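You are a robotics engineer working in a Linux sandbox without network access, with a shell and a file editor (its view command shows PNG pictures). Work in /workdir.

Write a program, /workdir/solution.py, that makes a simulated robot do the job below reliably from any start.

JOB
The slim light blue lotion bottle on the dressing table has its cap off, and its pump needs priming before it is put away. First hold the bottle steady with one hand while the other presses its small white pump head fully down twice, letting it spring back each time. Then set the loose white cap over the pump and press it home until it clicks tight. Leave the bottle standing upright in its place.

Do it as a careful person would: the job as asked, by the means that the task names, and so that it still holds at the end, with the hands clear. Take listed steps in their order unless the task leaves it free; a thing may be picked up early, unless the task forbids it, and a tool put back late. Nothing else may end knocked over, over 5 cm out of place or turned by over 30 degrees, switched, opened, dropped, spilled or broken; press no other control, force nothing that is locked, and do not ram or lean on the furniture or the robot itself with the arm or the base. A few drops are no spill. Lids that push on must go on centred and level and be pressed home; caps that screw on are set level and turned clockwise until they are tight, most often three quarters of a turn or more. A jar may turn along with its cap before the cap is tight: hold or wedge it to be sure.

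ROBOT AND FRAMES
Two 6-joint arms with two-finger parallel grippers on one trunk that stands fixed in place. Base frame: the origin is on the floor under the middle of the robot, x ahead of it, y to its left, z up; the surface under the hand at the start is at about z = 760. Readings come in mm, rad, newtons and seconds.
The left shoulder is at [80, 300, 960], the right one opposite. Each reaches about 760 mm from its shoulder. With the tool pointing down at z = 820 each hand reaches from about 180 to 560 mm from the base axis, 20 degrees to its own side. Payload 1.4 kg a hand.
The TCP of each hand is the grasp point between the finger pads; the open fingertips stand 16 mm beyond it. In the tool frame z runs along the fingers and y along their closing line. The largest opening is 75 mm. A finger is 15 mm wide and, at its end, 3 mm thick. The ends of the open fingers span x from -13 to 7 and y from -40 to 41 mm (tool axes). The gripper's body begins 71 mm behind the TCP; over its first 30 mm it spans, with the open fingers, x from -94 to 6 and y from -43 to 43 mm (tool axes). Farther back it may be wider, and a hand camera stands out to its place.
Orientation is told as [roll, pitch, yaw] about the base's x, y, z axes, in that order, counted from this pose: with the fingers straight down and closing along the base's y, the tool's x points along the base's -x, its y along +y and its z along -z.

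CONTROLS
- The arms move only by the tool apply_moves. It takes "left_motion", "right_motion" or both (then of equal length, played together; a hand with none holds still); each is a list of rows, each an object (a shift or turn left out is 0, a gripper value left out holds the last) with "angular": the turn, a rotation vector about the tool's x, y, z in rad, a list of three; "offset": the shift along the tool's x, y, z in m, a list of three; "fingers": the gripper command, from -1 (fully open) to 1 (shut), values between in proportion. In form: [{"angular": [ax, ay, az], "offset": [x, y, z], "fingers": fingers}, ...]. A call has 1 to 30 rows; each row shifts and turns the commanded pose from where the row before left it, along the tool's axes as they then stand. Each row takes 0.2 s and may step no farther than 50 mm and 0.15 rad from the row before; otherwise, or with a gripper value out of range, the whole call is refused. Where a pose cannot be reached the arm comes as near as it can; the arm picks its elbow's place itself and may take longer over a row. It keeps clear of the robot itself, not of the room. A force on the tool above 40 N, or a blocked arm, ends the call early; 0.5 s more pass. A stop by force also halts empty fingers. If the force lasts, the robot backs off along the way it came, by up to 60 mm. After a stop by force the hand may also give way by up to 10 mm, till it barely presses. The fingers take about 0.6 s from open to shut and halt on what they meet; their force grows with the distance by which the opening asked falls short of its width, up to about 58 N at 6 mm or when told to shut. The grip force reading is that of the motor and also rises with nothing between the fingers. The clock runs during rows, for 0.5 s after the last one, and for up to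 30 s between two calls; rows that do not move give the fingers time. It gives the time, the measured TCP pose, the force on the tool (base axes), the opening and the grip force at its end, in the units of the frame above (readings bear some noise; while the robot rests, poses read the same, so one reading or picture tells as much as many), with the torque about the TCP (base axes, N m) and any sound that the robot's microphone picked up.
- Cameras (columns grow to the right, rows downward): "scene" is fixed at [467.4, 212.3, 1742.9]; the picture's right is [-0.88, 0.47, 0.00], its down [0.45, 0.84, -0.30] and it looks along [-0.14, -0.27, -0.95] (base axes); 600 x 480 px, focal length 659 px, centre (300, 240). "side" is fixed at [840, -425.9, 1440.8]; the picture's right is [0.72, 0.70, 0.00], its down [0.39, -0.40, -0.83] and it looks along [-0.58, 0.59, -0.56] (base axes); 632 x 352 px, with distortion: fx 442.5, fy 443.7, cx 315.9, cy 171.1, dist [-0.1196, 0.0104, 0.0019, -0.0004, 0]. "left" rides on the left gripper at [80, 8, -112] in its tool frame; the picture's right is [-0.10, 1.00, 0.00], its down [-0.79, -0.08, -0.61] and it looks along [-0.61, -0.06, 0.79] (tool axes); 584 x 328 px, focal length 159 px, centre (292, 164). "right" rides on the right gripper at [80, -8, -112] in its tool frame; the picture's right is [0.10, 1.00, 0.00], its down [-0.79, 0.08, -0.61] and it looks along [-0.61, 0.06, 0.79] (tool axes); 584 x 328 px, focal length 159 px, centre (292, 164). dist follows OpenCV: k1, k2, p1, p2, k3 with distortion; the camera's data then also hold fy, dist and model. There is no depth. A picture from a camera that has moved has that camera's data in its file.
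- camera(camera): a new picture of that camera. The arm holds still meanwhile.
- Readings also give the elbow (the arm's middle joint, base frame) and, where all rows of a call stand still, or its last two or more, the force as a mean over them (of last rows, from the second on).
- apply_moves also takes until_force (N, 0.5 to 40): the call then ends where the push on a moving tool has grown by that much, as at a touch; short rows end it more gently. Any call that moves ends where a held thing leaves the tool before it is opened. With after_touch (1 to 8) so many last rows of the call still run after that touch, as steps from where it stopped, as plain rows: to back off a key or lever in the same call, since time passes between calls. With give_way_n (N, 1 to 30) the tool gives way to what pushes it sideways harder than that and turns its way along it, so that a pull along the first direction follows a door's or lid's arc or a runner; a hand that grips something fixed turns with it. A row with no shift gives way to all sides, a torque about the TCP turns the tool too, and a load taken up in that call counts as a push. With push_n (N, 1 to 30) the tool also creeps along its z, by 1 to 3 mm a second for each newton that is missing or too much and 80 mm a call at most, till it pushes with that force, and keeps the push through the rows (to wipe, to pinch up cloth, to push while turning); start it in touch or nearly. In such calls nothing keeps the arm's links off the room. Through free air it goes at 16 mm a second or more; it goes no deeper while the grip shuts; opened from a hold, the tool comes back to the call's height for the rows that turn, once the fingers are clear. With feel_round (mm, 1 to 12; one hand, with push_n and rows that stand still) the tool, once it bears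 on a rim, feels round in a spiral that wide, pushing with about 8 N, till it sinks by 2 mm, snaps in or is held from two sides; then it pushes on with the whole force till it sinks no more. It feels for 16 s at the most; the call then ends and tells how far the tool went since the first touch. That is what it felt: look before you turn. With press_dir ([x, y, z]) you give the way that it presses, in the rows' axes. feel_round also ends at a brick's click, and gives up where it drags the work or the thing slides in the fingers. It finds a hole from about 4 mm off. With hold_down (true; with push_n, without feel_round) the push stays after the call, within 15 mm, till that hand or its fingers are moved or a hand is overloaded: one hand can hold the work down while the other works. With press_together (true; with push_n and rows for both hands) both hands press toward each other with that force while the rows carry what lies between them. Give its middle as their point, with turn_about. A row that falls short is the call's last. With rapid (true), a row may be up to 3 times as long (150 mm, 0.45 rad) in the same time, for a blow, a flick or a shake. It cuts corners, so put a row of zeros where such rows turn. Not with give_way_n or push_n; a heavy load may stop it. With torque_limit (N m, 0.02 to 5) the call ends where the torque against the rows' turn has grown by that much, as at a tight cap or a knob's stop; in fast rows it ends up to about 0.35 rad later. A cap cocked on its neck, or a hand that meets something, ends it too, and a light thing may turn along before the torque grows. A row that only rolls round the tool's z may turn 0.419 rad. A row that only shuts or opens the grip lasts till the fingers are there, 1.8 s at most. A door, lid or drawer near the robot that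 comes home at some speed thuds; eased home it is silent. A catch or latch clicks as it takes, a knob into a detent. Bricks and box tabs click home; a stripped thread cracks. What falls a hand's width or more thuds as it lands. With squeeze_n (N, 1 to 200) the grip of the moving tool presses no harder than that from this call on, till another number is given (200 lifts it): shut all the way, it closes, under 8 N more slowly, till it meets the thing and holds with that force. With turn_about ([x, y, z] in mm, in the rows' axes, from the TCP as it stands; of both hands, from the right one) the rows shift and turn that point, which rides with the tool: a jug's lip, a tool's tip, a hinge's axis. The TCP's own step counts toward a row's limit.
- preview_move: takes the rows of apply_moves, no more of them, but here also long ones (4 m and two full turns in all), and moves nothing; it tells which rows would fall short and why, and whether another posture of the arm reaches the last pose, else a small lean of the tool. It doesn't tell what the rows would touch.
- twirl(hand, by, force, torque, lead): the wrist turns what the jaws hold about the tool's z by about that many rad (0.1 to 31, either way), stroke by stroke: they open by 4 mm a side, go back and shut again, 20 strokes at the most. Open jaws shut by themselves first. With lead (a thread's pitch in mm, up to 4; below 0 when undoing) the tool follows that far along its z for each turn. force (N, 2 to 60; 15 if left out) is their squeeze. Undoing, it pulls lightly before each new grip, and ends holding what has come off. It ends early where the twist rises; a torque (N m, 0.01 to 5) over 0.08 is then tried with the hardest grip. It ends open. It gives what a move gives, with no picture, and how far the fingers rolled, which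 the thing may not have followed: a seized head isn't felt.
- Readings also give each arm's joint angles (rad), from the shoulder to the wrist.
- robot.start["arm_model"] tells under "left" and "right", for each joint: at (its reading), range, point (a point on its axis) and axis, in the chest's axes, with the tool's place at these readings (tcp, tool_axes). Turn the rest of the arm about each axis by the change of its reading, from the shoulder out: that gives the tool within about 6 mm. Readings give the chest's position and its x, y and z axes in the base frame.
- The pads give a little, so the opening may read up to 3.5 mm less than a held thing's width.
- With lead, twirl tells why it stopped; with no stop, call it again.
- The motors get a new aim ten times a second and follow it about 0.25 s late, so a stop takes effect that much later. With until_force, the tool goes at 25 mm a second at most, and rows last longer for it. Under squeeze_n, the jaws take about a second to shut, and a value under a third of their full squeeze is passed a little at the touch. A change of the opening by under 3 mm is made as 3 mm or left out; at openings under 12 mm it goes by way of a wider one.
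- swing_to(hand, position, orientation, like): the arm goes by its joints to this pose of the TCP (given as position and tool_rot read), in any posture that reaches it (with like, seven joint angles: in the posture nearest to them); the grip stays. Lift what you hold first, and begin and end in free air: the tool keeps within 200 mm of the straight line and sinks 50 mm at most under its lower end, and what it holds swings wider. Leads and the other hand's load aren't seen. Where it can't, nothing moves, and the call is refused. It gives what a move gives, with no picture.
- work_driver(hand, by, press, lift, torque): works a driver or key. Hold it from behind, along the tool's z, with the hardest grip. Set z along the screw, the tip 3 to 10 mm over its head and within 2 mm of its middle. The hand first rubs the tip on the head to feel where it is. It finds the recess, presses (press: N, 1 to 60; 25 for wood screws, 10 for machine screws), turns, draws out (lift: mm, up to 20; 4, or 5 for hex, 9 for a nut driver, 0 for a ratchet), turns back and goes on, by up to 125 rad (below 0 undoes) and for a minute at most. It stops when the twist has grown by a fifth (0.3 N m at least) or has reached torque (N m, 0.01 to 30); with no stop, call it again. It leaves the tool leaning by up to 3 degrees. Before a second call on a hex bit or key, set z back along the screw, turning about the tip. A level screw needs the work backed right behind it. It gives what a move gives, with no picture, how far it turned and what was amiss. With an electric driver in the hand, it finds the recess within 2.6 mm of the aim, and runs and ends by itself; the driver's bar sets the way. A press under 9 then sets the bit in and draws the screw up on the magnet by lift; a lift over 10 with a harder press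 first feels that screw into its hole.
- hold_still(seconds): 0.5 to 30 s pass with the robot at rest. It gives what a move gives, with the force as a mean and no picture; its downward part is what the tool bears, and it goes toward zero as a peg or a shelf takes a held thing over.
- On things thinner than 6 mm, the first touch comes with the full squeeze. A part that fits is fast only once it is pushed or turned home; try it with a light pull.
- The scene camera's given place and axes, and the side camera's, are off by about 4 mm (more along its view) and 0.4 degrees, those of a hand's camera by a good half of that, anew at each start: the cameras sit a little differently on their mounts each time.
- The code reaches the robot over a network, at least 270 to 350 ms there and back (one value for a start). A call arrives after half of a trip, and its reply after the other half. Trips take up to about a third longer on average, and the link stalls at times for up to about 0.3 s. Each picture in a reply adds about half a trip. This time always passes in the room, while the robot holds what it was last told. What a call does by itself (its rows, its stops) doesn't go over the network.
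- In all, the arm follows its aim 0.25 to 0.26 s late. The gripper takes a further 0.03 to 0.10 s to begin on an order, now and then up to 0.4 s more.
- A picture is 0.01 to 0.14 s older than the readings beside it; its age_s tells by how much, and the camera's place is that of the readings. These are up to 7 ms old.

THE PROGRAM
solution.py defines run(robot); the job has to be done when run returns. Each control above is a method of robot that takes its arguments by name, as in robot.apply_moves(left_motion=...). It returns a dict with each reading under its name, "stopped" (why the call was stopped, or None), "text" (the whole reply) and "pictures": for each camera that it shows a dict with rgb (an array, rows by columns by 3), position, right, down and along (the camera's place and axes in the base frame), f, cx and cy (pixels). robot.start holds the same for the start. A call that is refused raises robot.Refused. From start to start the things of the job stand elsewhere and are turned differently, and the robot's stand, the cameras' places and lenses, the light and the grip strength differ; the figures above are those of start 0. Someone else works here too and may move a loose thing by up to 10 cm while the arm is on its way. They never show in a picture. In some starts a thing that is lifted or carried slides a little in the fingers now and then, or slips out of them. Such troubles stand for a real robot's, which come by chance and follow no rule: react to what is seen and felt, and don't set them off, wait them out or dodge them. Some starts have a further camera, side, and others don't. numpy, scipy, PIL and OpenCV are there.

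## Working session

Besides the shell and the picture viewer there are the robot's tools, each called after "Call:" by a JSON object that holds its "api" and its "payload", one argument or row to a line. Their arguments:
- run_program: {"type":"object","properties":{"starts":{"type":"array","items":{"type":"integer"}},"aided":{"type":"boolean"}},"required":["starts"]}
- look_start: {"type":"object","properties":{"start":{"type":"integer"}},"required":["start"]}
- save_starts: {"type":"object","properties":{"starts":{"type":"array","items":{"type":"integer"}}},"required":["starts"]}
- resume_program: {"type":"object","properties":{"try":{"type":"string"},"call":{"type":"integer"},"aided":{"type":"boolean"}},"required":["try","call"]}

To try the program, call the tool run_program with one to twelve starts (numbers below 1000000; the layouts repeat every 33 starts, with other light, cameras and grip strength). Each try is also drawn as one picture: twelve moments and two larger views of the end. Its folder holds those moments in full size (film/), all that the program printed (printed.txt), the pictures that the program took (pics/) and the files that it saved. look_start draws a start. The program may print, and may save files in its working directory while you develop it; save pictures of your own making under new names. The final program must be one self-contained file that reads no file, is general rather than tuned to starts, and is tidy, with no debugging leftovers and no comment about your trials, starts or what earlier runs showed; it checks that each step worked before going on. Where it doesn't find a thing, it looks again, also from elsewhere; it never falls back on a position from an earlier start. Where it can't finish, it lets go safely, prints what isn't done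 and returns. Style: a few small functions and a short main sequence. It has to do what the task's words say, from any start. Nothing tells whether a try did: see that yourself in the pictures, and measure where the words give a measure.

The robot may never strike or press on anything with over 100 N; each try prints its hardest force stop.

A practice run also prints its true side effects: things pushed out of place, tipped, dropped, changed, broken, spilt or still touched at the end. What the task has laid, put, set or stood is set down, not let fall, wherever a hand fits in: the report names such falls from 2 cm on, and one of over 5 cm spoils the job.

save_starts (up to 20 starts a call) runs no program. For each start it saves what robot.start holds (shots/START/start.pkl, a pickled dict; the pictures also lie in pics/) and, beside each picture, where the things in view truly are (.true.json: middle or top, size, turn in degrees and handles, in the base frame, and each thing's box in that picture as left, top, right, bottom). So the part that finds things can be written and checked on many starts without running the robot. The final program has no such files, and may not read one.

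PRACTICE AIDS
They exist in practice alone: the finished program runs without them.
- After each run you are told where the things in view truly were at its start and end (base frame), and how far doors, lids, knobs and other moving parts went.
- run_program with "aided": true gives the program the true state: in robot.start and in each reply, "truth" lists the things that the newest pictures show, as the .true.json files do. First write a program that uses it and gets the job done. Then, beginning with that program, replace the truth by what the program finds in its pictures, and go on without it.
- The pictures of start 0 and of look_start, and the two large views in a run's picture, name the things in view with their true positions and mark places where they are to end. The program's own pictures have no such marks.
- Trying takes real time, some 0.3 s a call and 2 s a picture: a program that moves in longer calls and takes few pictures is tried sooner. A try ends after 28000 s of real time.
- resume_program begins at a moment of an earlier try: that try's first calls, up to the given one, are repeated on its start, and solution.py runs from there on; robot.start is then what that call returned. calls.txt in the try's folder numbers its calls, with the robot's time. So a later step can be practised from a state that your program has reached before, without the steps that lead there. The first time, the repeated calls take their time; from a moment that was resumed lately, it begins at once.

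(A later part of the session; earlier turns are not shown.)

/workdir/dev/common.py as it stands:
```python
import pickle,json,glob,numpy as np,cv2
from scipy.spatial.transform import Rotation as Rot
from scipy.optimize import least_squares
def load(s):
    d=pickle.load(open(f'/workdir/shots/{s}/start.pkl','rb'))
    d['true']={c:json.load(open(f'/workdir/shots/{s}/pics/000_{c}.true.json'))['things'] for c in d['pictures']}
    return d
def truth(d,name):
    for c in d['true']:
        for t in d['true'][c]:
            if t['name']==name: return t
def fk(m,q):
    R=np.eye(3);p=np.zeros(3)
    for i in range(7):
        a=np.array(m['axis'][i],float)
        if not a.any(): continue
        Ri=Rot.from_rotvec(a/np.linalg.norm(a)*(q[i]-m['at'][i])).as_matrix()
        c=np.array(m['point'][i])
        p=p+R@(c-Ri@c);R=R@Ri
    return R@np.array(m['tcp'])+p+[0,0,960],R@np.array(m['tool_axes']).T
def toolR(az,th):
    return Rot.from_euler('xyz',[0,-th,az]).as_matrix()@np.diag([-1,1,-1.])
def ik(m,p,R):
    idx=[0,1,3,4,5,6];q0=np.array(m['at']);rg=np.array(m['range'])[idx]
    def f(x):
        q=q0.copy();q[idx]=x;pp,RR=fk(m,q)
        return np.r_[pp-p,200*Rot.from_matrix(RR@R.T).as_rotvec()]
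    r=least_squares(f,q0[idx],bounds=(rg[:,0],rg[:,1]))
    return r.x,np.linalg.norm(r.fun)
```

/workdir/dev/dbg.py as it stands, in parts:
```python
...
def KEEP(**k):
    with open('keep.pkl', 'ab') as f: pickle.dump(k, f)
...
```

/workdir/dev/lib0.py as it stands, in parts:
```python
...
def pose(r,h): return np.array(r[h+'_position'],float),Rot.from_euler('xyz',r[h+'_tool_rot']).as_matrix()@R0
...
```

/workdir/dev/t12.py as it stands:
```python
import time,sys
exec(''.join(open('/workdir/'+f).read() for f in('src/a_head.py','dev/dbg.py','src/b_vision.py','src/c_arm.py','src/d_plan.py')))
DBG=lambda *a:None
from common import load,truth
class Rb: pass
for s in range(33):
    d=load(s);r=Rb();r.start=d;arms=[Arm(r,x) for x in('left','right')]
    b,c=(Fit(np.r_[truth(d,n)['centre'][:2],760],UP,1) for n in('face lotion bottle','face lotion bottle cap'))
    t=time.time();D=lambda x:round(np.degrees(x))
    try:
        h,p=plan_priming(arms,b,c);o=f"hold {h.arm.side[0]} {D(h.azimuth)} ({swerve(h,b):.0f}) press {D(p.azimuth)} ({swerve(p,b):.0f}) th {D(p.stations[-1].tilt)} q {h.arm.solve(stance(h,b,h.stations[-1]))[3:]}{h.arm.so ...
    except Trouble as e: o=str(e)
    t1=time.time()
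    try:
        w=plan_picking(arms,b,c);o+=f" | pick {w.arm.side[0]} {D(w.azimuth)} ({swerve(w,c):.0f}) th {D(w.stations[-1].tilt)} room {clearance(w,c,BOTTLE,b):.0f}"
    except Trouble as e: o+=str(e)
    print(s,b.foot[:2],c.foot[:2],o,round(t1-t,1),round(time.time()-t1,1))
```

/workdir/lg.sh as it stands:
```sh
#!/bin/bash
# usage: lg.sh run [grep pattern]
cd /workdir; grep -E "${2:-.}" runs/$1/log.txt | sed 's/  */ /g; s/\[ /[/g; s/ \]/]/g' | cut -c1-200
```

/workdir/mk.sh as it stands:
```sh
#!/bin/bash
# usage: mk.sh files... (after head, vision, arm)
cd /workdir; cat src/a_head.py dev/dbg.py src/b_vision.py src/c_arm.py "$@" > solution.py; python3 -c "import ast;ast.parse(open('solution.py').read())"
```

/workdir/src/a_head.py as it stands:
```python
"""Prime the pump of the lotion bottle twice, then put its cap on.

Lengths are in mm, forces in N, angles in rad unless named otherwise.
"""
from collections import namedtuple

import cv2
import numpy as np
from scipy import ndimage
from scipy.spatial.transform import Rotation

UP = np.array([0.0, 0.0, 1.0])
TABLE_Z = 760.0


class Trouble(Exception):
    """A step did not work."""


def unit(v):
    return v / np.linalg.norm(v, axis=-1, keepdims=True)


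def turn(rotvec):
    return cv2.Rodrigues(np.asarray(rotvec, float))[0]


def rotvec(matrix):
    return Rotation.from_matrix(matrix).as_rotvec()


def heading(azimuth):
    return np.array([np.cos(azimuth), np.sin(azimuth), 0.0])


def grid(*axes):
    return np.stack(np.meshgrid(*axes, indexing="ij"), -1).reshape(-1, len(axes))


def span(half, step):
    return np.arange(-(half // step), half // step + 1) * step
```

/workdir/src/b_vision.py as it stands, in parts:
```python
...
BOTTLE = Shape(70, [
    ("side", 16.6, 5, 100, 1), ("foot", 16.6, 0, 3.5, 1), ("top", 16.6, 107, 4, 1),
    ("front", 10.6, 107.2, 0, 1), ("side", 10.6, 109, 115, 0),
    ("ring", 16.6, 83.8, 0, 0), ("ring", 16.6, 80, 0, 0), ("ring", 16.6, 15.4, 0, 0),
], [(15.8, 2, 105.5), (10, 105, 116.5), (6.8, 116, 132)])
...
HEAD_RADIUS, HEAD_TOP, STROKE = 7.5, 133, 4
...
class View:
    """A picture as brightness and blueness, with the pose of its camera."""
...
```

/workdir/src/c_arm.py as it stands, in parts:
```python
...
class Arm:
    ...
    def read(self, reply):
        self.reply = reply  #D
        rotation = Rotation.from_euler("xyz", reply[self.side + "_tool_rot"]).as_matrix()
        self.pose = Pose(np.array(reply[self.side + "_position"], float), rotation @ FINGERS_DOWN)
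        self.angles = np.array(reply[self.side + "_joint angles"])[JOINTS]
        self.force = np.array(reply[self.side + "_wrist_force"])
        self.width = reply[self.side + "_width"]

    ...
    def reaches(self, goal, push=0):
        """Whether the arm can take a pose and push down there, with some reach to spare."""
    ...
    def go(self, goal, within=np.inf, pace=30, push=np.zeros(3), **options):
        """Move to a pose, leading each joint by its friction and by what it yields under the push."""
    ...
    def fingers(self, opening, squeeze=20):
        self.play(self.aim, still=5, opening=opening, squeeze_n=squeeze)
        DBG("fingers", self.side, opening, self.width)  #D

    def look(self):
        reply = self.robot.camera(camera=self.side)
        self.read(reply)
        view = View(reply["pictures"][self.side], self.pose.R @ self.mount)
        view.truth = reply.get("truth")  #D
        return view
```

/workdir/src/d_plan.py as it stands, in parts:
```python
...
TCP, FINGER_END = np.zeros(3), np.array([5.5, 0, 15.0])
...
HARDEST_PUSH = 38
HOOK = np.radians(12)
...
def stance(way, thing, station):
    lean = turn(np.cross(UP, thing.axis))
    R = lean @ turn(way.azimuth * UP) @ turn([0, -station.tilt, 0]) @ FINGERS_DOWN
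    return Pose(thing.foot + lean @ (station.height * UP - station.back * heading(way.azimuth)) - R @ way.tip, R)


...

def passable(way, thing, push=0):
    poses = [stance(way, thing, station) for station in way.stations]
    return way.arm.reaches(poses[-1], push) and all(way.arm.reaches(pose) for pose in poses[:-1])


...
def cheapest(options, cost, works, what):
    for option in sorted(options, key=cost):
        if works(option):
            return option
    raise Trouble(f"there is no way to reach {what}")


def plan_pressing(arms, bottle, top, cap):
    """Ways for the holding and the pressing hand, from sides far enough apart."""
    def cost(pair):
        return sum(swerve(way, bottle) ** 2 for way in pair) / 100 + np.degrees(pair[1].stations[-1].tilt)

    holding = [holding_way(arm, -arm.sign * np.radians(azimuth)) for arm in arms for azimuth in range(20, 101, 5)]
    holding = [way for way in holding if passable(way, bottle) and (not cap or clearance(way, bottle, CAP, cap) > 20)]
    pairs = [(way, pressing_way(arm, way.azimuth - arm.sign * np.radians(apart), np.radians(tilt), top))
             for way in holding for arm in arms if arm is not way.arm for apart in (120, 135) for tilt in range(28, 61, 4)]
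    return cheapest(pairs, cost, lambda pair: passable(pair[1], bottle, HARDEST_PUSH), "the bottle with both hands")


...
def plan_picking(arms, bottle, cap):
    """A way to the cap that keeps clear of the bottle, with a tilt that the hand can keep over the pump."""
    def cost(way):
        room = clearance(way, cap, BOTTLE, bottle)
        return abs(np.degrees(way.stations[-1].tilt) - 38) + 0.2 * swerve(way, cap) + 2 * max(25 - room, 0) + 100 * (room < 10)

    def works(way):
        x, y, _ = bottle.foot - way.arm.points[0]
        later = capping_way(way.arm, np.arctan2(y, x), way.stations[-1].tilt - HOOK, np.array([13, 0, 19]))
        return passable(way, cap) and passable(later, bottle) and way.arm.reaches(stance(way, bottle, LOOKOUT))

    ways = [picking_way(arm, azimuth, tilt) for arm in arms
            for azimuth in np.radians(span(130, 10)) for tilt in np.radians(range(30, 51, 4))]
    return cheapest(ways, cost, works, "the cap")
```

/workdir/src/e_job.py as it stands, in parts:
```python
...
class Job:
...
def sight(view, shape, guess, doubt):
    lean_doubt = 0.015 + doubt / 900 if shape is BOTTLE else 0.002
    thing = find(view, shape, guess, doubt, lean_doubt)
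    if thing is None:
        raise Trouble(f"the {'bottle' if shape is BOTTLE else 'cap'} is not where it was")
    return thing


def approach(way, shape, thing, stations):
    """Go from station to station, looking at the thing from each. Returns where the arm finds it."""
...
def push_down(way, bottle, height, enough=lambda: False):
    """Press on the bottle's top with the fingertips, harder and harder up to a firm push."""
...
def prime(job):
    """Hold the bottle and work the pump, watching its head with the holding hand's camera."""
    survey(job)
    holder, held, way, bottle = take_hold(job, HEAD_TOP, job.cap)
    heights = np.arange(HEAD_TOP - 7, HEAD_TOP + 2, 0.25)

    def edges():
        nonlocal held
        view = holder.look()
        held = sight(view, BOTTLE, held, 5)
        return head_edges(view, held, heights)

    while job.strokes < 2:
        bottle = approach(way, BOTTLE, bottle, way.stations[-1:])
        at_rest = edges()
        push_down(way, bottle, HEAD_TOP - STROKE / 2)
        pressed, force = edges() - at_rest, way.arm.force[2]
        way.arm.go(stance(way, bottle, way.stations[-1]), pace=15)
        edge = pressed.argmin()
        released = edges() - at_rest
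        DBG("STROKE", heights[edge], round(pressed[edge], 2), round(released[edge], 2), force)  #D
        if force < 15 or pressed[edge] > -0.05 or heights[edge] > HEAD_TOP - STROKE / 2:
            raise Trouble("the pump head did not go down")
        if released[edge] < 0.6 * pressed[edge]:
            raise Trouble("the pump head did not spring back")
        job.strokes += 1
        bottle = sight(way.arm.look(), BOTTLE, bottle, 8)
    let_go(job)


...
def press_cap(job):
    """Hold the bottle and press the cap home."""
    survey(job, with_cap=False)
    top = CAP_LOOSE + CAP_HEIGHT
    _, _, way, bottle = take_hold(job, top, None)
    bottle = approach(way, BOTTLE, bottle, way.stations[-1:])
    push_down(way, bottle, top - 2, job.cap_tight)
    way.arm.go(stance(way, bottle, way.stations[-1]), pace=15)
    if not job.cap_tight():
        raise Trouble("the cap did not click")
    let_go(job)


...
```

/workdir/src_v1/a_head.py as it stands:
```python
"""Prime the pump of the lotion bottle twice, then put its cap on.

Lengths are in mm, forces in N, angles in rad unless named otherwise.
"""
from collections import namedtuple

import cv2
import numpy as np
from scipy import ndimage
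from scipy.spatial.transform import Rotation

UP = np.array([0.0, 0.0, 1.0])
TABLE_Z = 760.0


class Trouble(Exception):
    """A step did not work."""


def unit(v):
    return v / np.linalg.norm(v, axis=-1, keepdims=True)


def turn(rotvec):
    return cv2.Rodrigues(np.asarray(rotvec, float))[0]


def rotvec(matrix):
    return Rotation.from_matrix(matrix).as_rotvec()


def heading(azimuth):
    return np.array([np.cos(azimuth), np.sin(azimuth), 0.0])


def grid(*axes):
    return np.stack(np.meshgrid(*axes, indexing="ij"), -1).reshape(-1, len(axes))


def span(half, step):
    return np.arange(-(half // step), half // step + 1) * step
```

```bash
cd /workdir && sed -i 's/plan_priming(arms,b,c)/plan_pressing(arms,b,133,c)/; s/ q {h.arm.solve.*\[3:\]}"/"/; s/,round(t1-t,1),round(time.time()-t1,1))/)/' dev/t12.py && cd dev && python3 t12.py | sed 's/  */ /g'
```

```text
0 [477. 45.] [490. 100.] hold l -55 (24) press 65 (25) th 28 | pick l -90 (65) th 50 room 23
1 [449. 39.] [490. 100.] hold l -55 (21) press 65 (24) th 28 | pick l -90 (65) th 50 room 29
2 [ 369. -144.] [440. 50.] hold l -75 (20) press 45 (18) th 28 | pick r 40 (3) th 38 room 69
3 [432. -73.] [440. 50.] hold l -65 (20) press 55 (24) th 28 | pick r 40 (3) th 38 room 25
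4 [ 526. -175.] [540. 50.] hold l -70 (24) press 50 (35) th 28 | pick r 40 (4) th 38 room 116
5 [591. 119.] [540. 100.] hold r 60 (22) press -60 (41) th 36 | pick l 20 (43) th 50 room 24
6 [564. 73.] [490. 100.] hold r 75 (38) press -45 (21) th 28 | pick l -20 (5) th 42 room 33
7 [550. 9.] [440. 50.] hold r 65 (33) press -55 (24) th 32 | pick r 40 (3) th 46 room 49
8 [538. -13.] [440. 0.] hold l -75 (42) press 45 (14) th 28 | pick r 40 (2) th 42 room 29
9 [542. -31.] [440. 0.] hold l -65 (31) press 55 (26) th 28 | pick r 40 (2) th 42 room 35
10 [506. 18.] [490. 100.] hold l -60 (28) press 60 (25) th 28 | pick l -60 (35) th 38 room 25
11 [ 563. -151.] [540. 50.] hold l -65 (23) press 55 (39) th 28 | pick r 40 (4) th 38 room 107
12 [455. -28.] [440. 100.] hold r 55 (20) press -65 (25) th 28 | pick l -30 (2) th 38 room 50
13 [576. -91.] [490. 0.] hold l -70 (33) press 50 (28) th 32 | pick r 30 (5) th 42 room 58
14 [524. -16.] [540. 50.] hold l -60 (26) press 60 (29) th 28 | pick l -90 (62) th 46 room 27
15 [422. -18.] [440. 50.] hold l -60 (19) press 60 (22) th 28 | pick l -100 (67) th 42 room 25
16 [546. 88.] [490. 100.] hold r 70 (31) press -50 (26) th 28 | pick l -20 (5) th 50 room 25
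17 [510. -64.] [540. 50.] hold l -65 (26) press 55 (27) th 28 | pick r 20 (16) th 38 room 32
18 [432. -92.] [490. 50.] hold l -70 (23) press 50 (21) th 28 | pick l -30 (0) th 38 room 87
19 [564. 46.] [490. 50.] hold r 65 (31) press -55 (28) th 32 | pick l -30 (0) th 46 room 27
20 [420. 49.] [490. 50.] hold l -55 (20) press 65 (21) th 28 | pick r 90 (51) th 38 room 5
21 [439. -74.] [490. 100.] hold l -65 (20) press 55 (24) th 28 | pick r 40 (3) th 38 room 64
22 [425. -53.] [490. 0.] hold l -65 (21) press 55 (21) th 28 | pick l -50 (15) th 38 room 19
23 [363. 76.] [440. 100.] hold r 65 (14) press -55 (19) th 28 | pick l -70 (42) th 38 room 16
24 [503. -9.] [540. 50.] hold l -60 (25) press 60 (27) th 28 | pick l -90 (62) th 50 room 27
25 [412. 7.] [490. 50.] hold l -60 (20) press 60 (19) th 28 | pick l -60 (30) th 38 room 24
26 [393. -74.] [490. 50.] hold l -65 (17) press 55 (21) th 28 | pick l -30 (0) th 38 room 91
27 [601. 32.] [490. 50.] hold r 70 (38) press -50 (24) th 40 | pick l -30 (0) th 50 room 71
28 [ 364. -109.] [440. 50.] hold l -70 (17) press 50 (18) th 28 | pick r 40 (3) th 38 room 39
29 [411. -60.] [490. 50.] hold l -65 (19) press 55 (21) th 28 | pick l -30 (0) th 38 room 70
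30 [ 554. -155.] [540. 50.] hold l -65 (22) press 55 (39) th 28 | pick r 40 (4) th 38 room 106
31 [398. -30.] [490. 100.] hold l -65 (21) press 55 (16) th 28 | pick l -20 (5) th 38 room 89
32 [552. 3.] [440. 50.] hold r 70 (38) press -50 (19) th 32 | pick r 40 (3) th 46 room 53
```

```bash
cd /workdir && sed -i 's/np.radians(range(30, 51, 4))/np.radians(range(14, 51, 4))/' src/d_plan.py && ./mk.sh src/d_plan.py src/e_job.py && cd dev && python3 t12.py | sed 's/  */ /g; s/hold.*|//' | grep -E '^(0|1|15|20|22|23|24|25) '
```

```text
0 [477. 45.] [490. 100.]  pick l -90 (65) th 50 room 23
1 [449. 39.] [490. 100.]  pick l -90 (65) th 50 room 29
15 [422. -18.] [440. 50.]  pick l -100 (67) th 42 room 25
20 [420. 49.] [490. 50.]  pick r 90 (51) th 38 room 5
22 [425. -53.] [490. 0.]  pick l -50 (15) th 38 room 19
23 [363. 76.] [440. 100.]  pick l -70 (42) th 38 room 16
24 [503. -9.] [540. 50.]  pick l -90 (62) th 50 room 27
25 [412. 7.] [490. 50.]  pick l -60 (30) th 38 room 24
```

Call:
{"api": "run_program", "payload": {
  "starts": [0,7,20,27],
  "aided": true
}}

```text
start 0: the program crashed; ended at 22 s after 9 calls; force stops 0; side effects: none; picture: runs/015_start0/film.png
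truly, at the start (base frame, mm): face lotion bottle middle [477.0, 45.0, 818.0], turned -167.0 degrees; face lotion bottle pump middle [477.0, 45.0, 886.0], slid to -0.0 (shut 0.0, open 4.0); face lotion bottle cap middle [490.0, 100.0, 775.0], turned -90.0 degrees; expired clay mask jar lid middle [690.0, 240.0, 798.0], turned -90.0 degrees; honey cream jar lid middle [675.0, 415.0, 797.0], turned -75.0 degrees; expired clay mask jar middle [690.0, 240.0, 781.0], turned -90.0 degrees; honey cream jar middle [675.0, 415.0, 780.0], turned -75.0 degrees; aloe cream jar lid middle [710.0, 330.0, 803.0], turned -15.0 degrees; aloe cream jar middle [710.0, 330.0, 782.0], turned -15.0 degrees; lip balm stick cap middle [690.0, 160.0, 816.0], turned -90.0 degrees; lip balm stick middle [690.0, 160.0, 792.0], turned -90.0 degrees; shea butter jar lid middle [728.0, 389.0, 795.0], turned -16.0 degrees; shea butter jar middle [728.0, 389.0, 779.0], turned -16.0 degrees; give-away box middle [750.0, -270.0, 805.0], turned -92.0 degrees; enzyme mask jar lid middle [752.0, 294.0, 783.0], turned 5.0 degrees; lip balm stick cap middle [710.0, 110.0, 816.0], turned -70.0 degrees
truly, at the end (base frame, mm): face lotion bottle middle [477.0, 45.0, 818.0], turned -167.0 degrees; face lotion bottle pump middle [477.0, 45.0, 886.0], slid to -0.0 (shut 0.0, open 4.0); face lotion bottle cap middle [490.0, 100.0, 775.0], turned -90.0 degrees; lip balm stick cap middle [690.0, 160.0, 816.0], turned -90.0 degrees; lip balm stick middle [690.0, 160.0, 792.0], turned -90.0 degrees; lip balm stick cap middle [710.0, 110.0, 816.0], turned -70.0 degrees; expired clay mask jar lid middle [690.0, 240.0, 798.0], turned -90.0 degrees; lip balm stick middle [710.0, 110.0, 792.0], turned -70.0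 degrees; expired clay mask jar middle [690.0, 240.0, 781.0], turned -90.0 degrees; cooling gel jar lid middle [767.0, 107.0, 798.0], turned -22.0 degrees; lip salve pot lid middle [755.0, 180.0, 777.0], turned -60.0 degrees; aloe cream jar lid middle [710.0, 330.0, 803.0], turned -15.0 degrees; lip salve pot middle [755.0, 180.0, 769.0], turned -60.0 degrees; cooling gel jar middle [767.0, 107.0, 780.0], turned -22.0 degrees; square bin middle [740.0, -30.0, 787.0], turned -87.0 degrees; aloe cream jar middle [710.0, 330.0, 782.0], turned -15.0 degrees
truly, parts that move: face lotion bottle pump slides from 0 (shut) to 4 (open) mm: -0 at the start, -0 to -0 on the way, -0 at the end
Traceback (most recent call last):
  File "solution.py", line 717, in run
    prime(job)
    ~~~~~^^^^^
  File "solution.py", line 599, in prime
    holder, held, way, bottle = take_hold(job, HEAD_TOP, job.cap)
                                ~~~~~~~~~^^^^^^^^^^^^^^^^^^^^^^^^
  File "solution.py", line 567, in take_hold
    held = approach(holding, BOTTLE, job.bottle, holding.stations[:2])
  File "solution.py", line 554, in approach
    thing = sight(way.arm.look(), shape, thing, station.doubt)
                  ~~~~~~~~~~~~^^
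  File "solution.py", line 379, in look
    self.read(reply)
    ~~~~~~~~~^^^^^^^
  File "solution.py", line 298, in read
    rotation = Rotation.from_euler("xyz", reply[self.side + "_tool_rot"]).as_matrix()
                                          ~~~~~^^^^^^^^^^^^^^^^^^^^^^^^^
KeyError: 'left_tool_rot'

start 7: the program crashed; ended at 22 s after 9 calls; force stops 0; side effects: none; picture: runs/015_start7/film.png
truly, at the start (base frame, mm): face lotion bottle middle [550.0, 9.0, 818.0], turned -19.0 degrees; face lotion bottle pump middle [550.0, 9.0, 886.0], slid to -0.0 (shut 0.0, open 4.0); honey cream jar lid middle [625.0, 365.0, 797.0], turned -75.0 degrees; honey cream jar middle [625.0, 365.0, 780.0], turned -75.0 degrees; face lotion bottle cap middle [440.0, 50.0, 775.0], turned -90.0 degrees; aloe cream jar lid middle [660.0, 280.0, 803.0], turned -15.0 degrees; expired clay mask jar lid middle [640.0, 190.0, 798.0], turned -90.0 degrees; aloe cream jar middle [660.0, 280.0, 782.0], turned -15.0 degrees; expired clay mask jar middle [640.0, 190.0, 781.0], turned -90.0 degrees; shea butter jar lid middle [678.0, 339.0, 795.0], turned -16.0 degrees; shea butter jar middle [678.0, 339.0, 779.0], turned -16.0 degrees; sleep cream jar lid middle [660.0, 445.0, 797.0], turned -132.0 degrees; give-away box middle [700.0, -320.0, 805.0], turned -92.0 degrees; lip balm stick cap middle [640.0, 110.0, 816.0], turned -90.0 degrees; sleep cream jar middle [660.0, 445.0, 781.0], turned -132.0 degrees; lip balm stick middle [640.0, 110.0, 792.0], turned -90.0 degrees
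truly, at the end (base frame, mm): face lotion bottle middle [550.0, 9.0, 818.0], turned -19.0 degrees; face lotion bottle pump middle [550.0, 9.0, 886.0], slid to -0.0 (shut 0.0, open 4.0); face lotion bottle cap middle [440.0, 50.0, 775.0], turned -90.0 degrees; lip balm stick cap middle [660.0, 60.0, 816.0], turned -70.0 degrees; square bin middle [690.0, -80.0, 787.0], turned -87.0 degrees; lip balm stick middle [660.0, 60.0, 792.0], turned -70.0 degrees; lip balm stick cap middle [640.0, 110.0, 816.0], turned -90.0 degrees; lip balm stick middle [640.0, 110.0, 792.0], turned -90.0 degrees; cooling gel jar lid middle [717.0, 57.0, 798.0], turned -22.0 degrees; cooling gel jar middle [717.0, 57.0, 780.0], turned -22.0 degrees; travel bottle cap middle [770.0, 70.0, 835.0], turned -90.0 degrees; honey cream jar lid middle [625.0, 365.0, 797.0], turned -75.0 degrees; honey cream jar middle [625.0, 365.0, 780.0], turned -75.0 degrees; lip salve pot lid middle [705.0, 130.0, 777.0], turned -60.0 degrees; expired clay mask jar lid middle [640.0, 190.0, 798.0], turned -90.0 degrees; travel bottle middle [770.0, 70.0, 797.0], turned -90.0 degrees
truly, parts that move: face lotion bottle pump slides from 0 (shut) to 4 (open) mm: -0 at the start, -0 to -0 on the way, -0 at the end
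Traceback (most recent call last):
  File "solution.py", line 717, in run
    prime(job)
    ~~~~~^^^^^
  File "solution.py", line 599, in prime
    holder, held, way, bottle = take_hold(job, HEAD_TOP, job.cap)
                                ~~~~~~~~~^^^^^^^^^^^^^^^^^^^^^^^^
  File "solution.py", line 567, in take_hold
    held = approach(holding, BOTTLE, job.bottle, holding.stations[:2])
  File "solution.py", line 554, in approach
    thing = sight(way.arm.look(), shape, thing, station.doubt)
                  ~~~~~~~~~~~~^^
  File "solution.py", line 379, in look
    self.read(reply)
    ~~~~~~~~~^^^^^^^
  File "solution.py", line 298, in read
    rotation = Rotation.from_euler("xyz", reply[self.side + "_tool_rot"]).as_matrix()
                                          ~~~~~^^^^^^^^^^^^^^^^^^^^^^^^^
KeyError: 'right_tool_rot'

start 20: the program crashed; ended at 22 s after 9 calls; force stops 0; side effects: none; picture: runs/015_start20/film.png
truly, at the start (base frame, mm): face lotion bottle middle [420.0, 49.0, 818.0], turned -24.0 degrees; face lotion bottle pump middle [420.0, 49.0, 886.0], slid to -0.0 (shut 0.0, open 4.0); face lotion bottle cap middle [490.0, 50.0, 775.0], turned -90.0 degrees; honey cream jar lid middle [675.0, 365.0, 797.0], turned -75.0 degrees; honey cream jar middle [675.0, 365.0, 780.0], turned -75.0 degrees; aloe cream jar lid middle [710.0, 280.0, 803.0], turned -15.0 degrees; expired clay mask jar lid middle [690.0, 190.0, 798.0], turned -90.0 degrees; aloe cream jar middle [710.0, 280.0, 782.0], turned -15.0 degrees; expired clay mask jar middle [690.0, 190.0, 781.0], turned -90.0 degrees; shea butter jar lid middle [728.0, 339.0, 795.0], turned -16.0 degrees; shea butter jar middle [728.0, 339.0, 779.0], turned -16.0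 degrees; sleep cream jar lid middle [710.0, 445.0, 797.0], turned -132.0 degrees; lip balm stick cap middle [690.0, 110.0, 816.0], turned -90.0 degrees; sleep cream jar middle [710.0, 445.0, 781.0], turned -132.0 degrees; lip balm stick middle [690.0, 110.0, 792.0], turned -90.0 degrees; give-away box middle [750.0, -320.0, 805.0], turned -92.0 degrees
truly, at the end (base frame, mm): face lotion bottle middle [420.0, 49.0, 818.0], turned -24.0 degrees; face lotion bottle pump middle [420.0, 49.0, 886.0], slid to -0.0 (shut 0.0, open 4.0); face lotion bottle cap middle [490.0, 50.0, 775.0], turned -90.0 degrees; lip balm stick cap middle [690.0, 110.0, 816.0], turned -90.0 degrees; lip balm stick middle [690.0, 110.0, 792.0], turned -90.0 degrees; expired clay mask jar lid middle [690.0, 190.0, 798.0], turned -90.0 degrees; lip balm stick cap middle [710.0, 60.0, 816.0], turned -70.0 degrees; expired clay mask jar middle [690.0, 190.0, 781.0], turned -90.0 degrees; lip balm stick middle [710.0, 60.0, 792.0], turned -70.0 degrees; aloe cream jar lid middle [710.0, 280.0, 803.0], turned -15.0 degrees; give-away box middle [750.0, -320.0, 805.0], turned -92.0 degrees; aloe cream jar middle [710.0, 280.0, 782.0], turned -15.0 degrees; honey cream jar lid middle [675.0, 365.0, 797.0], turned -75.0 degrees; lip salve pot lid middle [755.0, 130.0, 777.0], turned -60.0 degrees; lip salve pot middle [755.0, 130.0, 769.0], turned -60.0 degrees; honey cream jar middle [675.0, 365.0, 780.0], turned -75.0 degrees
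truly, parts that move: face lotion bottle pump slides from 0 (shut) to 4 (open) mm: -0 at the start, -0 to -0 on the way, -0 at the end
Traceback (most recent call last):
  File "solution.py", line 717, in run
    prime(job)
    ~~~~~^^^^^
  File "solution.py", line 599, in prime
    holder, held, way, bottle = take_hold(job, HEAD_TOP, job.cap)
                                ~~~~~~~~~^^^^^^^^^^^^^^^^^^^^^^^^
  File "solution.py", line 567, in take_hold
    held = approach(holding, BOTTLE, job.bottle, holding.stations[:2])
  File "solution.py", line 554, in approach
    thing = sight(way.arm.look(), shape, thing, station.doubt)
                  ~~~~~~~~~~~~^^
  File "solution.py", line 379, in look
    self.read(reply)
    ~~~~~~~~~^^^^^^^
  File "solution.py", line 298, in read
    rotation = Rotation.from_euler("xyz", reply[self.side + "_tool_rot"]).as_matrix()
                                          ~~~~~^^^^^^^^^^^^^^^^^^^^^^^^^
KeyError: 'left_tool_rot'

start 27: the program crashed; ended at 22 s after 9 calls; force stops 0; side effects: none; picture: runs/015_start27/film.png
truly, at the start (base frame, mm): face lotion bottle middle [601.0, 32.0, 818.0], turned 24.0 degrees; face lotion bottle pump middle [601.0, 32.0, 886.0], slid to -0.0 (shut 0.0, open 4.0); face lotion bottle cap middle [490.0, 50.0, 775.0], turned -90.0 degrees; honey cream jar lid middle [675.0, 365.0, 797.0], turned -75.0 degrees; honey cream jar middle [675.0, 365.0, 780.0], turned -75.0 degrees; aloe cream jar lid middle [710.0, 280.0, 803.0], turned -15.0 degrees; expired clay mask jar lid middle [690.0, 190.0, 798.0], turned -90.0 degrees; expired clay mask jar middle [690.0, 190.0, 781.0], turned -90.0 degrees; aloe cream jar middle [710.0, 280.0, 782.0], turned -15.0 degrees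; shea butter jar lid middle [728.0, 339.0, 795.0], turned -16.0 degrees; shea butter jar middle [728.0, 339.0, 779.0], turned -16.0 degrees; sleep cream jar lid middle [710.0, 445.0, 797.0], turned -132.0 degrees; lip balm stick cap middle [690.0, 110.0, 816.0], turned -90.0 degrees; sleep cream jar middle [710.0, 445.0, 781.0], turned -132.0 degrees; lip balm stick middle [690.0, 110.0, 792.0], turned -90.0 degrees; give-away box middle [750.0, -320.0, 805.0], turned -92.0 degrees
truly, at the end (base frame, mm): face lotion bottle middle [601.0, 32.0, 818.0], turned 24.0 degrees; face lotion bottle pump middle [601.0, 32.0, 886.0], slid to -0.0 (shut 0.0, open 4.0); face lotion bottle cap middle [490.0, 50.0, 775.0], turned -90.0 degrees; lip balm stick cap middle [710.0, 60.0, 816.0], turned -70.0 degrees; square bin middle [740.0, -80.0, 787.0], turned -87.0 degrees; lip balm stick middle [710.0, 60.0, 792.0], turned -70.0 degrees; lip balm stick cap middle [690.0, 110.0, 816.0], turned -90.0 degrees; lip balm stick middle [690.0, 110.0, 792.0], turned -90.0 degrees; cooling gel jar lid middle [767.0, 57.0, 798.0], turned -22.0 degrees; cooling gel jar middle [767.0, 57.0, 780.0], turned -22.0 degrees; travel bottle cap middle [820.0, 70.0, 835.0], turned -90.0 degrees; expired clay mask jar lid middle [690.0, 190.0, 798.0], turned -90.0 degrees; lip salve pot lid middle [755.0, 130.0, 777.0], turned -60.0 degrees; lip salve pot middle [755.0, 130.0, 769.0], turned -60.0 degrees; expired clay mask jar middle [690.0, 190.0, 781.0], turned -90.0 degrees; travel bottle middle [820.0, 70.0, 797.0], turned -90.0 degrees
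truly, parts that move: face lotion bottle pump slides from 0 (shut) to 4 (open) mm: -0 at the start, -0 to -0 on the way, -0 at the end
Traceback (most recent call last):
  File "solution.py", line 717, in run
    prime(job)
    ~~~~~^^^^^
  File "solution.py", line 599, in prime
    holder, held, way, bottle = take_hold(job, HEAD_TOP, job.cap)
                                ~~~~~~~~~^^^^^^^^^^^^^^^^^^^^^^^^
  File "solution.py", line 567, in take_hold
    held = approach(holding, BOTTLE, job.bottle, holding.stations[:2])
  File "solution.py", line 554, in approach
    thing = sight(way.arm.look(), shape, thing, station.doubt)
                  ~~~~~~~~~~~~^^
  File "solution.py", line 379, in look
    self.read(reply)
    ~~~~~~~~~^^^^^^^
  File "solution.py", line 298, in read
    rotation = Rotation.from_euler("xyz", reply[self.side + "_tool_rot"]).as_matrix()
                                          ~~~~~^^^^^^^^^^^^^^^^^^^^^^^^^
KeyError: 'right_tool_rot'
```

```bash
cd /workdir && for s in 0 7 20 27; do echo == $s; ./lg.sh 015_start$s '^(PLAN|PUSH|STROKE|HOOK|SEAT|RELEASED|TROUBLE|END|survey)|TEXT' | sed 's/| C .*//' | cut -c1-120; done
```

```text
== 0
survey bottle [(np.float64(0.57), array([480., 44., 760.])), (np.float64(0.46), array([480., 39., 760.]))] B [477, 45, 8
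survey cap 0.81 [493.5 101. 760.]
PLAN hold left [-55. 65. 28.]
== 7
survey bottle [(np.float64(0.67), array([551., 12., 760.])), (np.float64(0.13), array([548., 41., 760.]))] B [550, 9, 81
survey cap 0.7 [437.5 53. 760.]
PLAN hold right [65. -55. 32.]
== 20
survey bottle [(np.float64(0.46), array([409., 39., 760.])), (np.float64(0.45), array([415., 44., 760.]))] B [420, 49, 8
survey cap 0.7 [484.5 47. 760.]
PLAN hold left [-55. 65. 28.]
== 27
survey bottle [(np.float64(0.68), array([607., 39., 760.])), (np.float64(0.58), array([610., 41., 760.]))] B [601, 32, 8
survey cap 0.74 [495. 54.5 760.]
PLAN hold right [65. -55. 44.]
```

```bash
cd /workdir && python3 - <<'EOF'
p='/workdir/src/c_arm.py';s=open(p).read()
s=s.replace('''        self.read(reply)
        view = View(''','''        view = View(''')
open(p,'w').write(s)
EOF
./mk.sh src/d_plan.py src/e_job.py
cat > sm.sh <<'EOF'
#!/bin/bash
# usage: sm.sh runprefix : summary of the logs
cd /workdir; for d in runs/$1*; do echo "== $d"; ./lg.sh ${d#runs/} "${2:-^(PLAN|PUSH|STROKE|HOOK|SEAT|RELEASED|TROUBLE|END)|TEXT}" | sed -E '/^PUSH/{s/ B \[[^]]*\]//; s/\| P \[[^]]*\]//; s/\| C \[[0-9]+, -?[0-9]+, / C /}' | cut -c1-130; done
EOF
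chmod +x sm.sh
```

```text
(no output)
```

Call:
{"api": "run_program", "payload": {
  "starts": [7],
  "aided": true
}}

```text
start 7: the program ran to its end; ended at 160 s after 97 calls; force stops 0; side effects: pile face lotion is still touched; picture: runs/016_start7/film.png
truly, at the start (base frame, mm): face lotion bottle middle [550.0, 9.0, 818.0], turned -19.0 degrees; face lotion bottle pump middle [550.0, 9.0, 886.0], slid to -0.0 (shut 0.0, open 4.0); honey cream jar lid middle [625.0, 365.0, 797.0], turned -75.0 degrees; honey cream jar middle [625.0, 365.0, 780.0], turned -75.0 degrees; face lotion bottle cap middle [440.0, 50.0, 775.0], turned -90.0 degrees; aloe cream jar lid middle [660.0, 280.0, 803.0], turned -15.0 degrees; expired clay mask jar lid middle [640.0, 190.0, 798.0], turned -90.0 degrees; aloe cream jar middle [660.0, 280.0, 782.0], turned -15.0 degrees; expired clay mask jar middle [640.0, 190.0, 781.0], turned -90.0 degrees; shea butter jar lid middle [678.0, 339.0, 795.0], turned -16.0 degrees; shea butter jar middle [678.0, 339.0, 779.0], turned -16.0 degrees; sleep cream jar lid middle [660.0, 445.0, 797.0], turned -132.0 degrees; give-away box middle [700.0, -320.0, 805.0], turned -92.0 degrees; lip balm stick cap middle [640.0, 110.0, 816.0], turned -90.0 degrees; sleep cream jar middle [660.0, 445.0, 781.0], turned -132.0 degrees; lip balm stick middle [640.0, 110.0, 792.0], turned -90.0 degrees
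truly, at the end (base frame, mm): face lotion bottle middle [549.0, 11.0, 818.0], turned -18.0 degrees; face lotion bottle pump middle [549.0, 10.0, 886.0], slid to -0.0 (shut 0.0, open 4.0); lip balm stick cap middle [660.0, 60.0, 816.0], turned -70.0 degrees; face lotion bottle cap middle [440.0, 50.0, 775.0], turned -90.0 degrees; lip balm stick middle [660.0, 60.0, 792.0], turned -70.0 degrees; lip balm stick cap middle [640.0, 110.0, 816.0], turned -90.0 degrees; lip balm stick middle [640.0, 110.0, 792.0], turned -90.0 degrees; square bin middle [690.0, -80.0, 787.0], turned -87.0 degrees; cooling gel jar lid middle [717.0, 57.0, 798.0], turned -22.0 degrees; cooling gel jar middle [717.0, 57.0, 780.0], turned -22.0 degrees; expired clay mask jar lid middle [640.0, 190.0, 798.0], turned -90.0 degrees; lip salve pot lid middle [705.0, 130.0, 777.0], turned -60.0 degrees; lip salve pot middle [705.0, 130.0, 769.0], turned -60.0 degrees; expired clay mask jar middle [640.0, 190.0, 781.0], turned -90.0 degrees; travel bottle cap middle [770.0, 70.0, 835.0], turned -90.0 degrees; travel bottle middle [770.0, 70.0, 797.0], turned -90.0 degrees
truly, parts that move: face lotion bottle pump slides from 0 (shut) to 4 (open) mm: -0 at the start, -0 to 4 on the way, -0 at the end
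Trouble: the left hand cannot reach its place
Trouble: the left hand cannot reach its place
Trouble: the left hand cannot reach its place
```

```bash
cd /workdir && ./sm.sh 016
```

```text
== runs/016_start7
PLAN hold right [65. -55. 32.]
PUSH 14 [-7.2 1.7 12.4] tilt 0  now 3.3  C 775] tilt 0
PUSH 27 [-0.2 -0.4 23.5] tilt 0  now 4.0  C 775] tilt 0
PUSH 34 [1.2 -0.4 28.2] tilt 0  now 4.0  C 775] tilt 0
STROKE 129.25 -0.4 -0.0 28.2
TROUBLE the left hand cannot reach its place
PLAN hold right [60. -60. 32.]
TROUBLE the left hand cannot reach its place
PLAN hold right [60. -60. 32.]
TROUBLE the left hand cannot reach its place
END 1 False B [549, 11, 818] tilt 0 | P [549, 10, 886] now -0.0 | C [440, 50, 775] tilt 0
```

```bash
cd /workdir && ./lg.sh 016_start7 . | sed 's/| B.*//' | sed -n 5,62p; python3 dev/show.py runs/016_start7 0 1 2 3 4 5 6 7 8 9 10 11 12 13 14
```

```text
go right [399.2 -299.7 945.] err [0. 0.1 1.2] F [0.7 -0.3 -2.6] w 75.0 t 4.8 
go right [370. -350. 970.] err [0.9 -0.7 -1.3] F [0.5 1.1 0.2] w 75.0 t 7.0 
survey bottle [(np.float64(0.67), array([551., 12., 760.])), (np.float64(0.13), array([548., 41., 760.]))] B [550, 9, 818] tilt 0 | P [550, 9, 886] now -0.0 | C [440, 50, 775] tilt 0
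survey cap 0.69 [437.5 53. 760.]
PLAN hold right [65. -55. 32.]
fingers right 75 75.0
fingers left 0 0.2
go right [513. -69.6 950.] err [-0.6 1.6 -0.4] F [-4.3 -1.4 0.7] w 75.0 t 21.5 
find bottle 0.79 0.95 moved [3.8 6.2 12.8] -> [554.8 18.2 772.8] [-1.8 -2.1]
go right [525.9 -40.1 881.8] err [-0.1 -0.5 0.8] F [1.2 0.1 4.6] w 75.0 t 24.7 
find bottle 0.87 0.83 moved [-8.8 -5.2 2.2] -> [546.1 13. 774.9] [-1.4 -1.7]
go left [496. 90.6 964.8] err [0.2 -2. 0.6] F [-6.7 1.3 -2.3] w 0.2 t 28.2 
find bottle 0.49 0.72 moved [-6.8 -10.4 -20.3] -> [544.2 1.6 739.7] [4.5 -3.2]
go left [532.9 27.3 913.4] err [0.4 -0.1 -3.3] F [-6.3 2.7 -1.4] w 0.2 t 30.7 
find bottle 0.5 0.72 moved [-3.1 10.2 14.5] -> [541.1 11.7 754.2] [3.3 -0.2]
go right [534.6 -9.5 864.1] err [2.3 -0.2 0.1] F [-4.7 -1.7 0.3] w 75.0 t 32.6 
find bottle 0.88 0.86 moved [-1.9 2.4 -0.3] -> [544.1 15.4 774.6] [-1.6 -1.4]
go right [539.6 8.8 860.4] err [1.4 0.2 -0.2] F [-4.8 -1.8 2.7] w 75.0 t 34.4 
go right [539.6 8.8 860.4] err [0.5 0.5 0.3] F [2.1 0.7 -1.7] w 75.0 t 35.5 
find bottle 0.89 0.85 moved [-0. 0.4 0.3] -> [544.1 15.8 774.9] [-1.5 -1.8]
fingers right 0 32.7
go left [548.2 14. 910.6] err [1.4 0.7 0.4] F [-11.6 5.4 -2.7] w 0.2 t 41.2 
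go left [548.2 14. 910.6] err [0.1 -0.1 2.7] F [-7.2 3.1 -2.4] w 0.2 t 42.4 
go left [548.2 14. 910.6] err [0.5 0.7 -2.5] F [-9.8 3.6 -2.3] w 0.2 t 43.4 
go left [548.2 14. 910.6] err [-0.8 0.2 -0.1] F [-5. 1.5 0.1] w 0.2 t 44.4 
find bottle 0.43 0.66 moved [-0.9 1.6 5.1] -> [540.2 13.3 759.2] [2.3 0.5]
go left [544.5 17.5 915.8] err [0.7 -1.5 5.8] F [6.8 -2.5 -0.3] w 0.2 t 46.2 
go left [544.5 17.5 915.8] err [0.6 0.4 0.7] F [-8.8 4.5 -2.5] w 0.2 t 47.3 
find bottle 0.42 0.64 moved [1.9 -0.6 -1.7] -> [542.1 12.7 757.5] [2.3 0.6]
go left [546.6 17.1 914.] err [-0.4 0.2 -3.] F [-2.1 2. 1.7] w 0.2 t 49.1 
go left [546.6 17.1 914.] err [-0.5 1. -2.5] F [-10.7 5.3 -2.8] w 0.2 t 50.1 
go left [546.6 17.1 914.] err [1.2 0.3 3.1] F [-6.6 3. 0.6] w 0.2 t 51.1 
go left [546.6 17.1 914.] err [-0.1 -0.2 1.3] F [-7.2 2. -1.9] w 0.2 t 52.1 
find bottle 0.42 0.71 moved [1.5 2.3 -0.6] -> [543.6 15. 756.9] [2.3 0.5]
find bottle 0.86 0.86 moved [-0. 0.3 0.2] -> [544. 16.1 775.2] [-1.9 -1.4]
go left [547.7 18.9 903.4] err [-0.7 1.1 -3.1] F [9.6 -5.4 2.6] w 0.2 t 54.3 
go left [547.7 18.9 903.4] err [2. -1.9 5.2] F [-7.2 1.7 12.4] w 0.2 t 57.5 
PUSH 14 [-7.2 1.7 12.4] B [550, 10, 818] tilt 0 | P [549, 10, 883] now 3.3 | C [440, 50, 775] tilt 0
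go left [547.7 18.9 903.4] err [5.9 -2. 10.1] F [-0.2 -0.4 23.5] w 0.2 t 60.1 
PUSH 27 [-0.2 -0.4 23.5] B [550, 10, 818] tilt 0 | P [549, 10, 883] now 4.0 | C [440, 50, 775] tilt 0
go left [547.7 18.9 903.4] err [6.7 -3.7 16.5] F [1.2 -0.4 28.2] w 0.2 t 62.2 
PUSH 34 [1.2 -0.4 28.2] B [550, 9, 818] tilt 0 | P [549, 10, 882] now 4.0 | C [440, 50, 775] tilt 0
find bottle 0.83 0.86 moved [0.4 -0.3 -0.4] -> [544.4 15.8 774.8] [-1.7 -1.5]
go left [548.1 19. 913.4] err [0.1 0.8 -5.8] F [-8.8 4.2 -2.8] w 0.2 t 66.4 
find bottle 0.84 0.72 moved [-0.6 0.4 0.4] -> [543.9 16.3 775.2] [-1.9 -1.4]
STROKE 129.25 -0.4 -0.0 28.2
find bottle 0.41 0.62 moved [1.2 -3.2 -8.1] -> [544.8 11.8 748.8] [3.7 -1.2]
TROUBLE the left hand cannot reach its place
go left [532.9 27.3 913.4] err [-0.7 -1.9 3.8] F [-7.9 4.1 -2.4] w 0.2 t 68.7 
go left [496. 90.6 964.8] err [-2.2 0.3 0.9] F [7.8 -3.4 1.5] w 0.2 t 70.6 
go left [370. 350. 970.] err [-3.7 -1.4 -1.9] F [5.8 0.8 1.9] w 0.2 t 73.4 
fingers right 75 75.0
go right [534.6 -9.5 864.1] err [0.4 -0. 4.6] F [6.1 1.9 -3.2] w 75.0 t 77.1 
go right [525.9 -40.1 881.8] err [-2.3 -1.1 2.] F [4.8 2. -3.1] w 75.0 t 78.3 
go right [513. -69.6 950.] err [0.4 0. 1.4] F [-7.4 -2.8 -2.6] w 75.0 t 81.0 
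go right [370. -350. 970.] err [-2.6 0.5 -1.8] F [6.1 -0.3 2.1] w 75.0 t 84.0 
survey bottle [(np.float64(0.64), array([548., 12., 760.])), (np.float64(0.15), array([545., 41., 760.]))] B [550, 10, 818] tilt 0 | P [550, 10, 886] now -0.0 | C [440, 50, 775] tilt 0
survey cap 0.7 [437.5 53. 760.]
```

View /tmp/m.png

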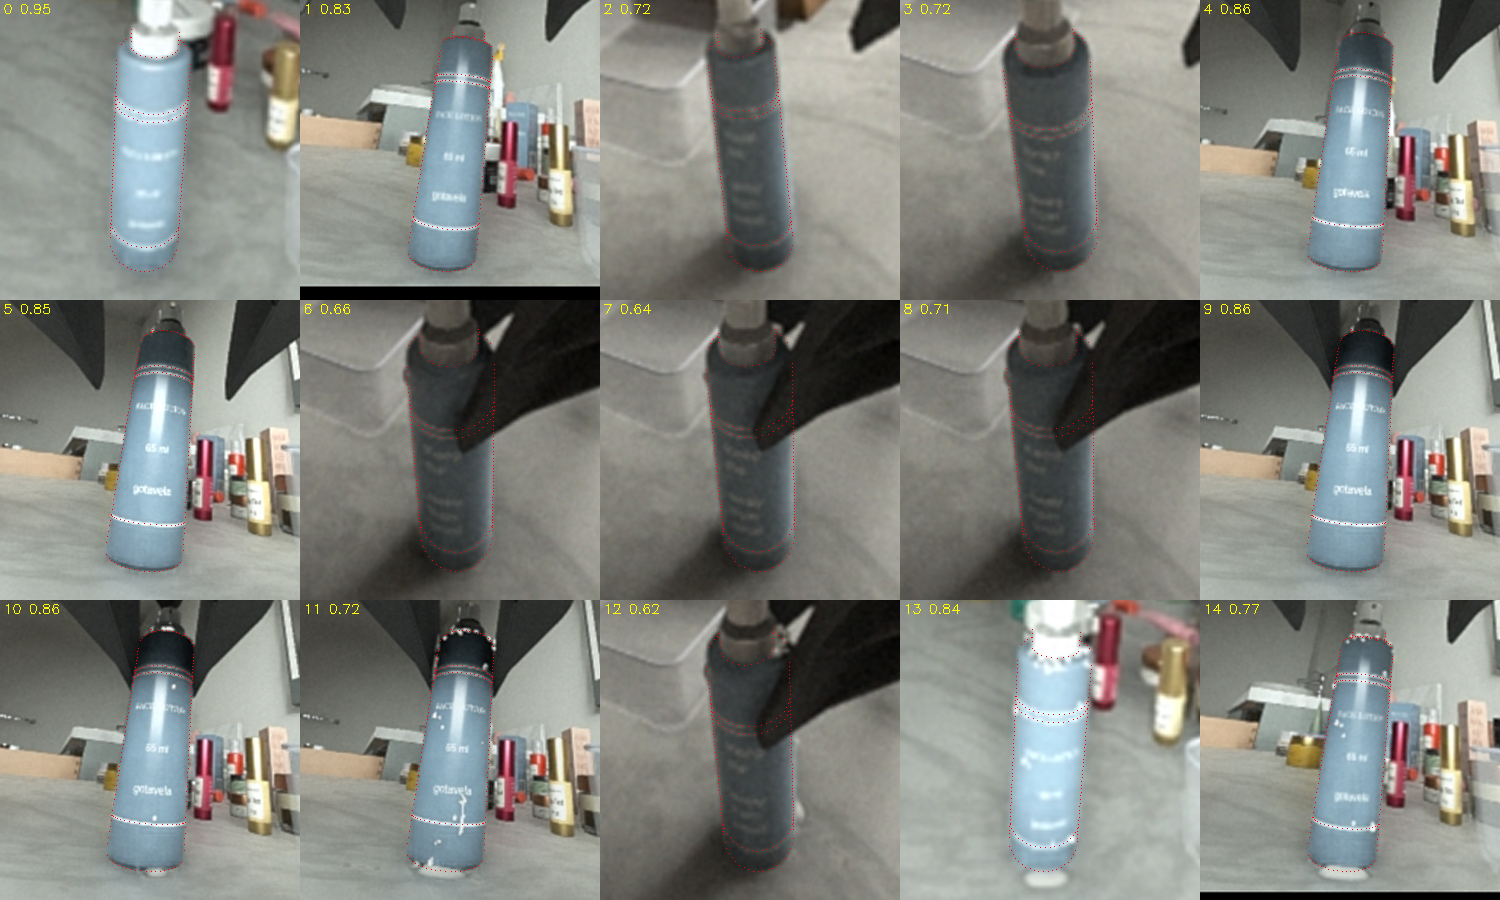

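```bash
cd /workdir && python3 - <<'EOF'
p='/workdir/src/d_plan.py';s=open(p).read()
s=s.replace('''    return cheapest(pairs, cost, lambda pair: passable(pair[1], bottle, HARDEST_PUSH), "the bottle with both hands")''','''    return cheapest(pairs, cost, lambda pair: passable(pair[1], bottle, HARDEST_PUSH, slack=0.14), "the bottle with both hands")''')
s=s.replace('''def passable(way, thing, push=0):
    poses = [stance(way, thing, station) for station in way.stations]
    return way.arm.reaches(poses[-1], push) and all(way.arm.reaches(pose) for pose in poses[:-1])''','''def passable(way, thing, push=0, slack=0):
    """Whether the arm reaches all stations, and the last one even with a tilt that is less by slack."""
    last = way.stations[-1]
    return (way.arm.reaches(stance(way, thing, last._replace(tilt=last.tilt - slack)), push)
            and all(way.arm.reaches(stance(way, thing, station)) for station in way.stations))''')
open(p,'w').write(s)
p='/workdir/src/e_job.py';s=open(p).read()
s=s.replace('''    held = approach(holding, BOTTLE, job.bottle, holding.stations[:2])
    bottle = approach(pressing, BOTTLE, job.bottle, pressing.stations[:2])
    held = approach(holding, BOTTLE, held, holding.stations[2:])
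    holder.fingers(0, squeeze=30)
    if not 28 < holder.width < 37:
        raise Trouble("the bottle is not in the hand")
    return holder, held, pressing, bottle
''','''    free = approach(holding, BOTTLE, job.bottle, holding.stations[:2])
    bottle = approach(pressing, BOTTLE, job.bottle, pressing.stations)
    free = approach(holding, BOTTLE, free, holding.stations[2:])
    holder.fingers(0, squeeze=30)
    if not 28 < holder.width < 37:
        raise Trouble("the bottle is not in the hand")
    held = sight(holder.look(), BOTTLE, free, 5)
    shift = held.foot - free.foot + top * (held.axis - free.axis)
    DBG("SHIFT", shift)  #D
    bottle = bottle._replace(foot=bottle.foot + shift * [1, 1, 0])
    pressing.arm.go(stance(pressing, bottle, pressing.stations[-1]), within=1.5, pace=10)
    KEEP(hover=holder.look().picture, held=tuple(held), top=top, R=pressing.arm.pose.R, tip=pressing.arm.pose.p + pressing.arm.pose.R @ FINGER_END - bottle.foot - top * bottle.axis)  #D
    return holder, held, pressing, bottle
''')
s=s.replace('''        bottle = approach(way, BOTTLE, bottle, way.stations[-1:])
        at_rest = edges()
''','''        at_rest = edges()
''')
s=s.replace('''        way.arm.go(stance(way, bottle, way.stations[-1]), pace=15)
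        edge = pressed''','''        way.arm.go(stance(way, bottle, way.stations[-1]), within=2, pace=15)
        edge = pressed''')
s=s.replace('''        bottle = sight(way.arm.look(), BOTTLE, bottle, 8)
''','')
s=s.replace('''    bottle = approach(way, BOTTLE, bottle, way.stations[-1:])
    push_down(way, bottle, top - 2''','''    push_down(way, bottle, top - 2''')
open(p,'w').write(s)
EOF
./mk.sh src/d_plan.py src/e_job.py; cd dev; python3 t12.py | sed 's/  */ /g; s/|.*//' | grep -E '^(0|5|7|27|13|30) |there'
```

```text
0 [477. 45.] [490. 100.] hold r 65 (25) press -55 (24) th 28 
5 [591. 119.] [540. 100.] hold r 60 (22) press -60 (41) th 44 
7 [550. 9.] [440. 50.] hold r 65 (33) press -55 (24) th 40 
13 [576. -91.] [490. 0.] hold l -70 (33) press 50 (28) th 40 
27 [601. 32.] [490. 50.] hold r 70 (38) press -50 (24) th 48 
30 [ 554. -155.] [540. 50.] hold l -65 (22) press 55 (39) th 32 
```

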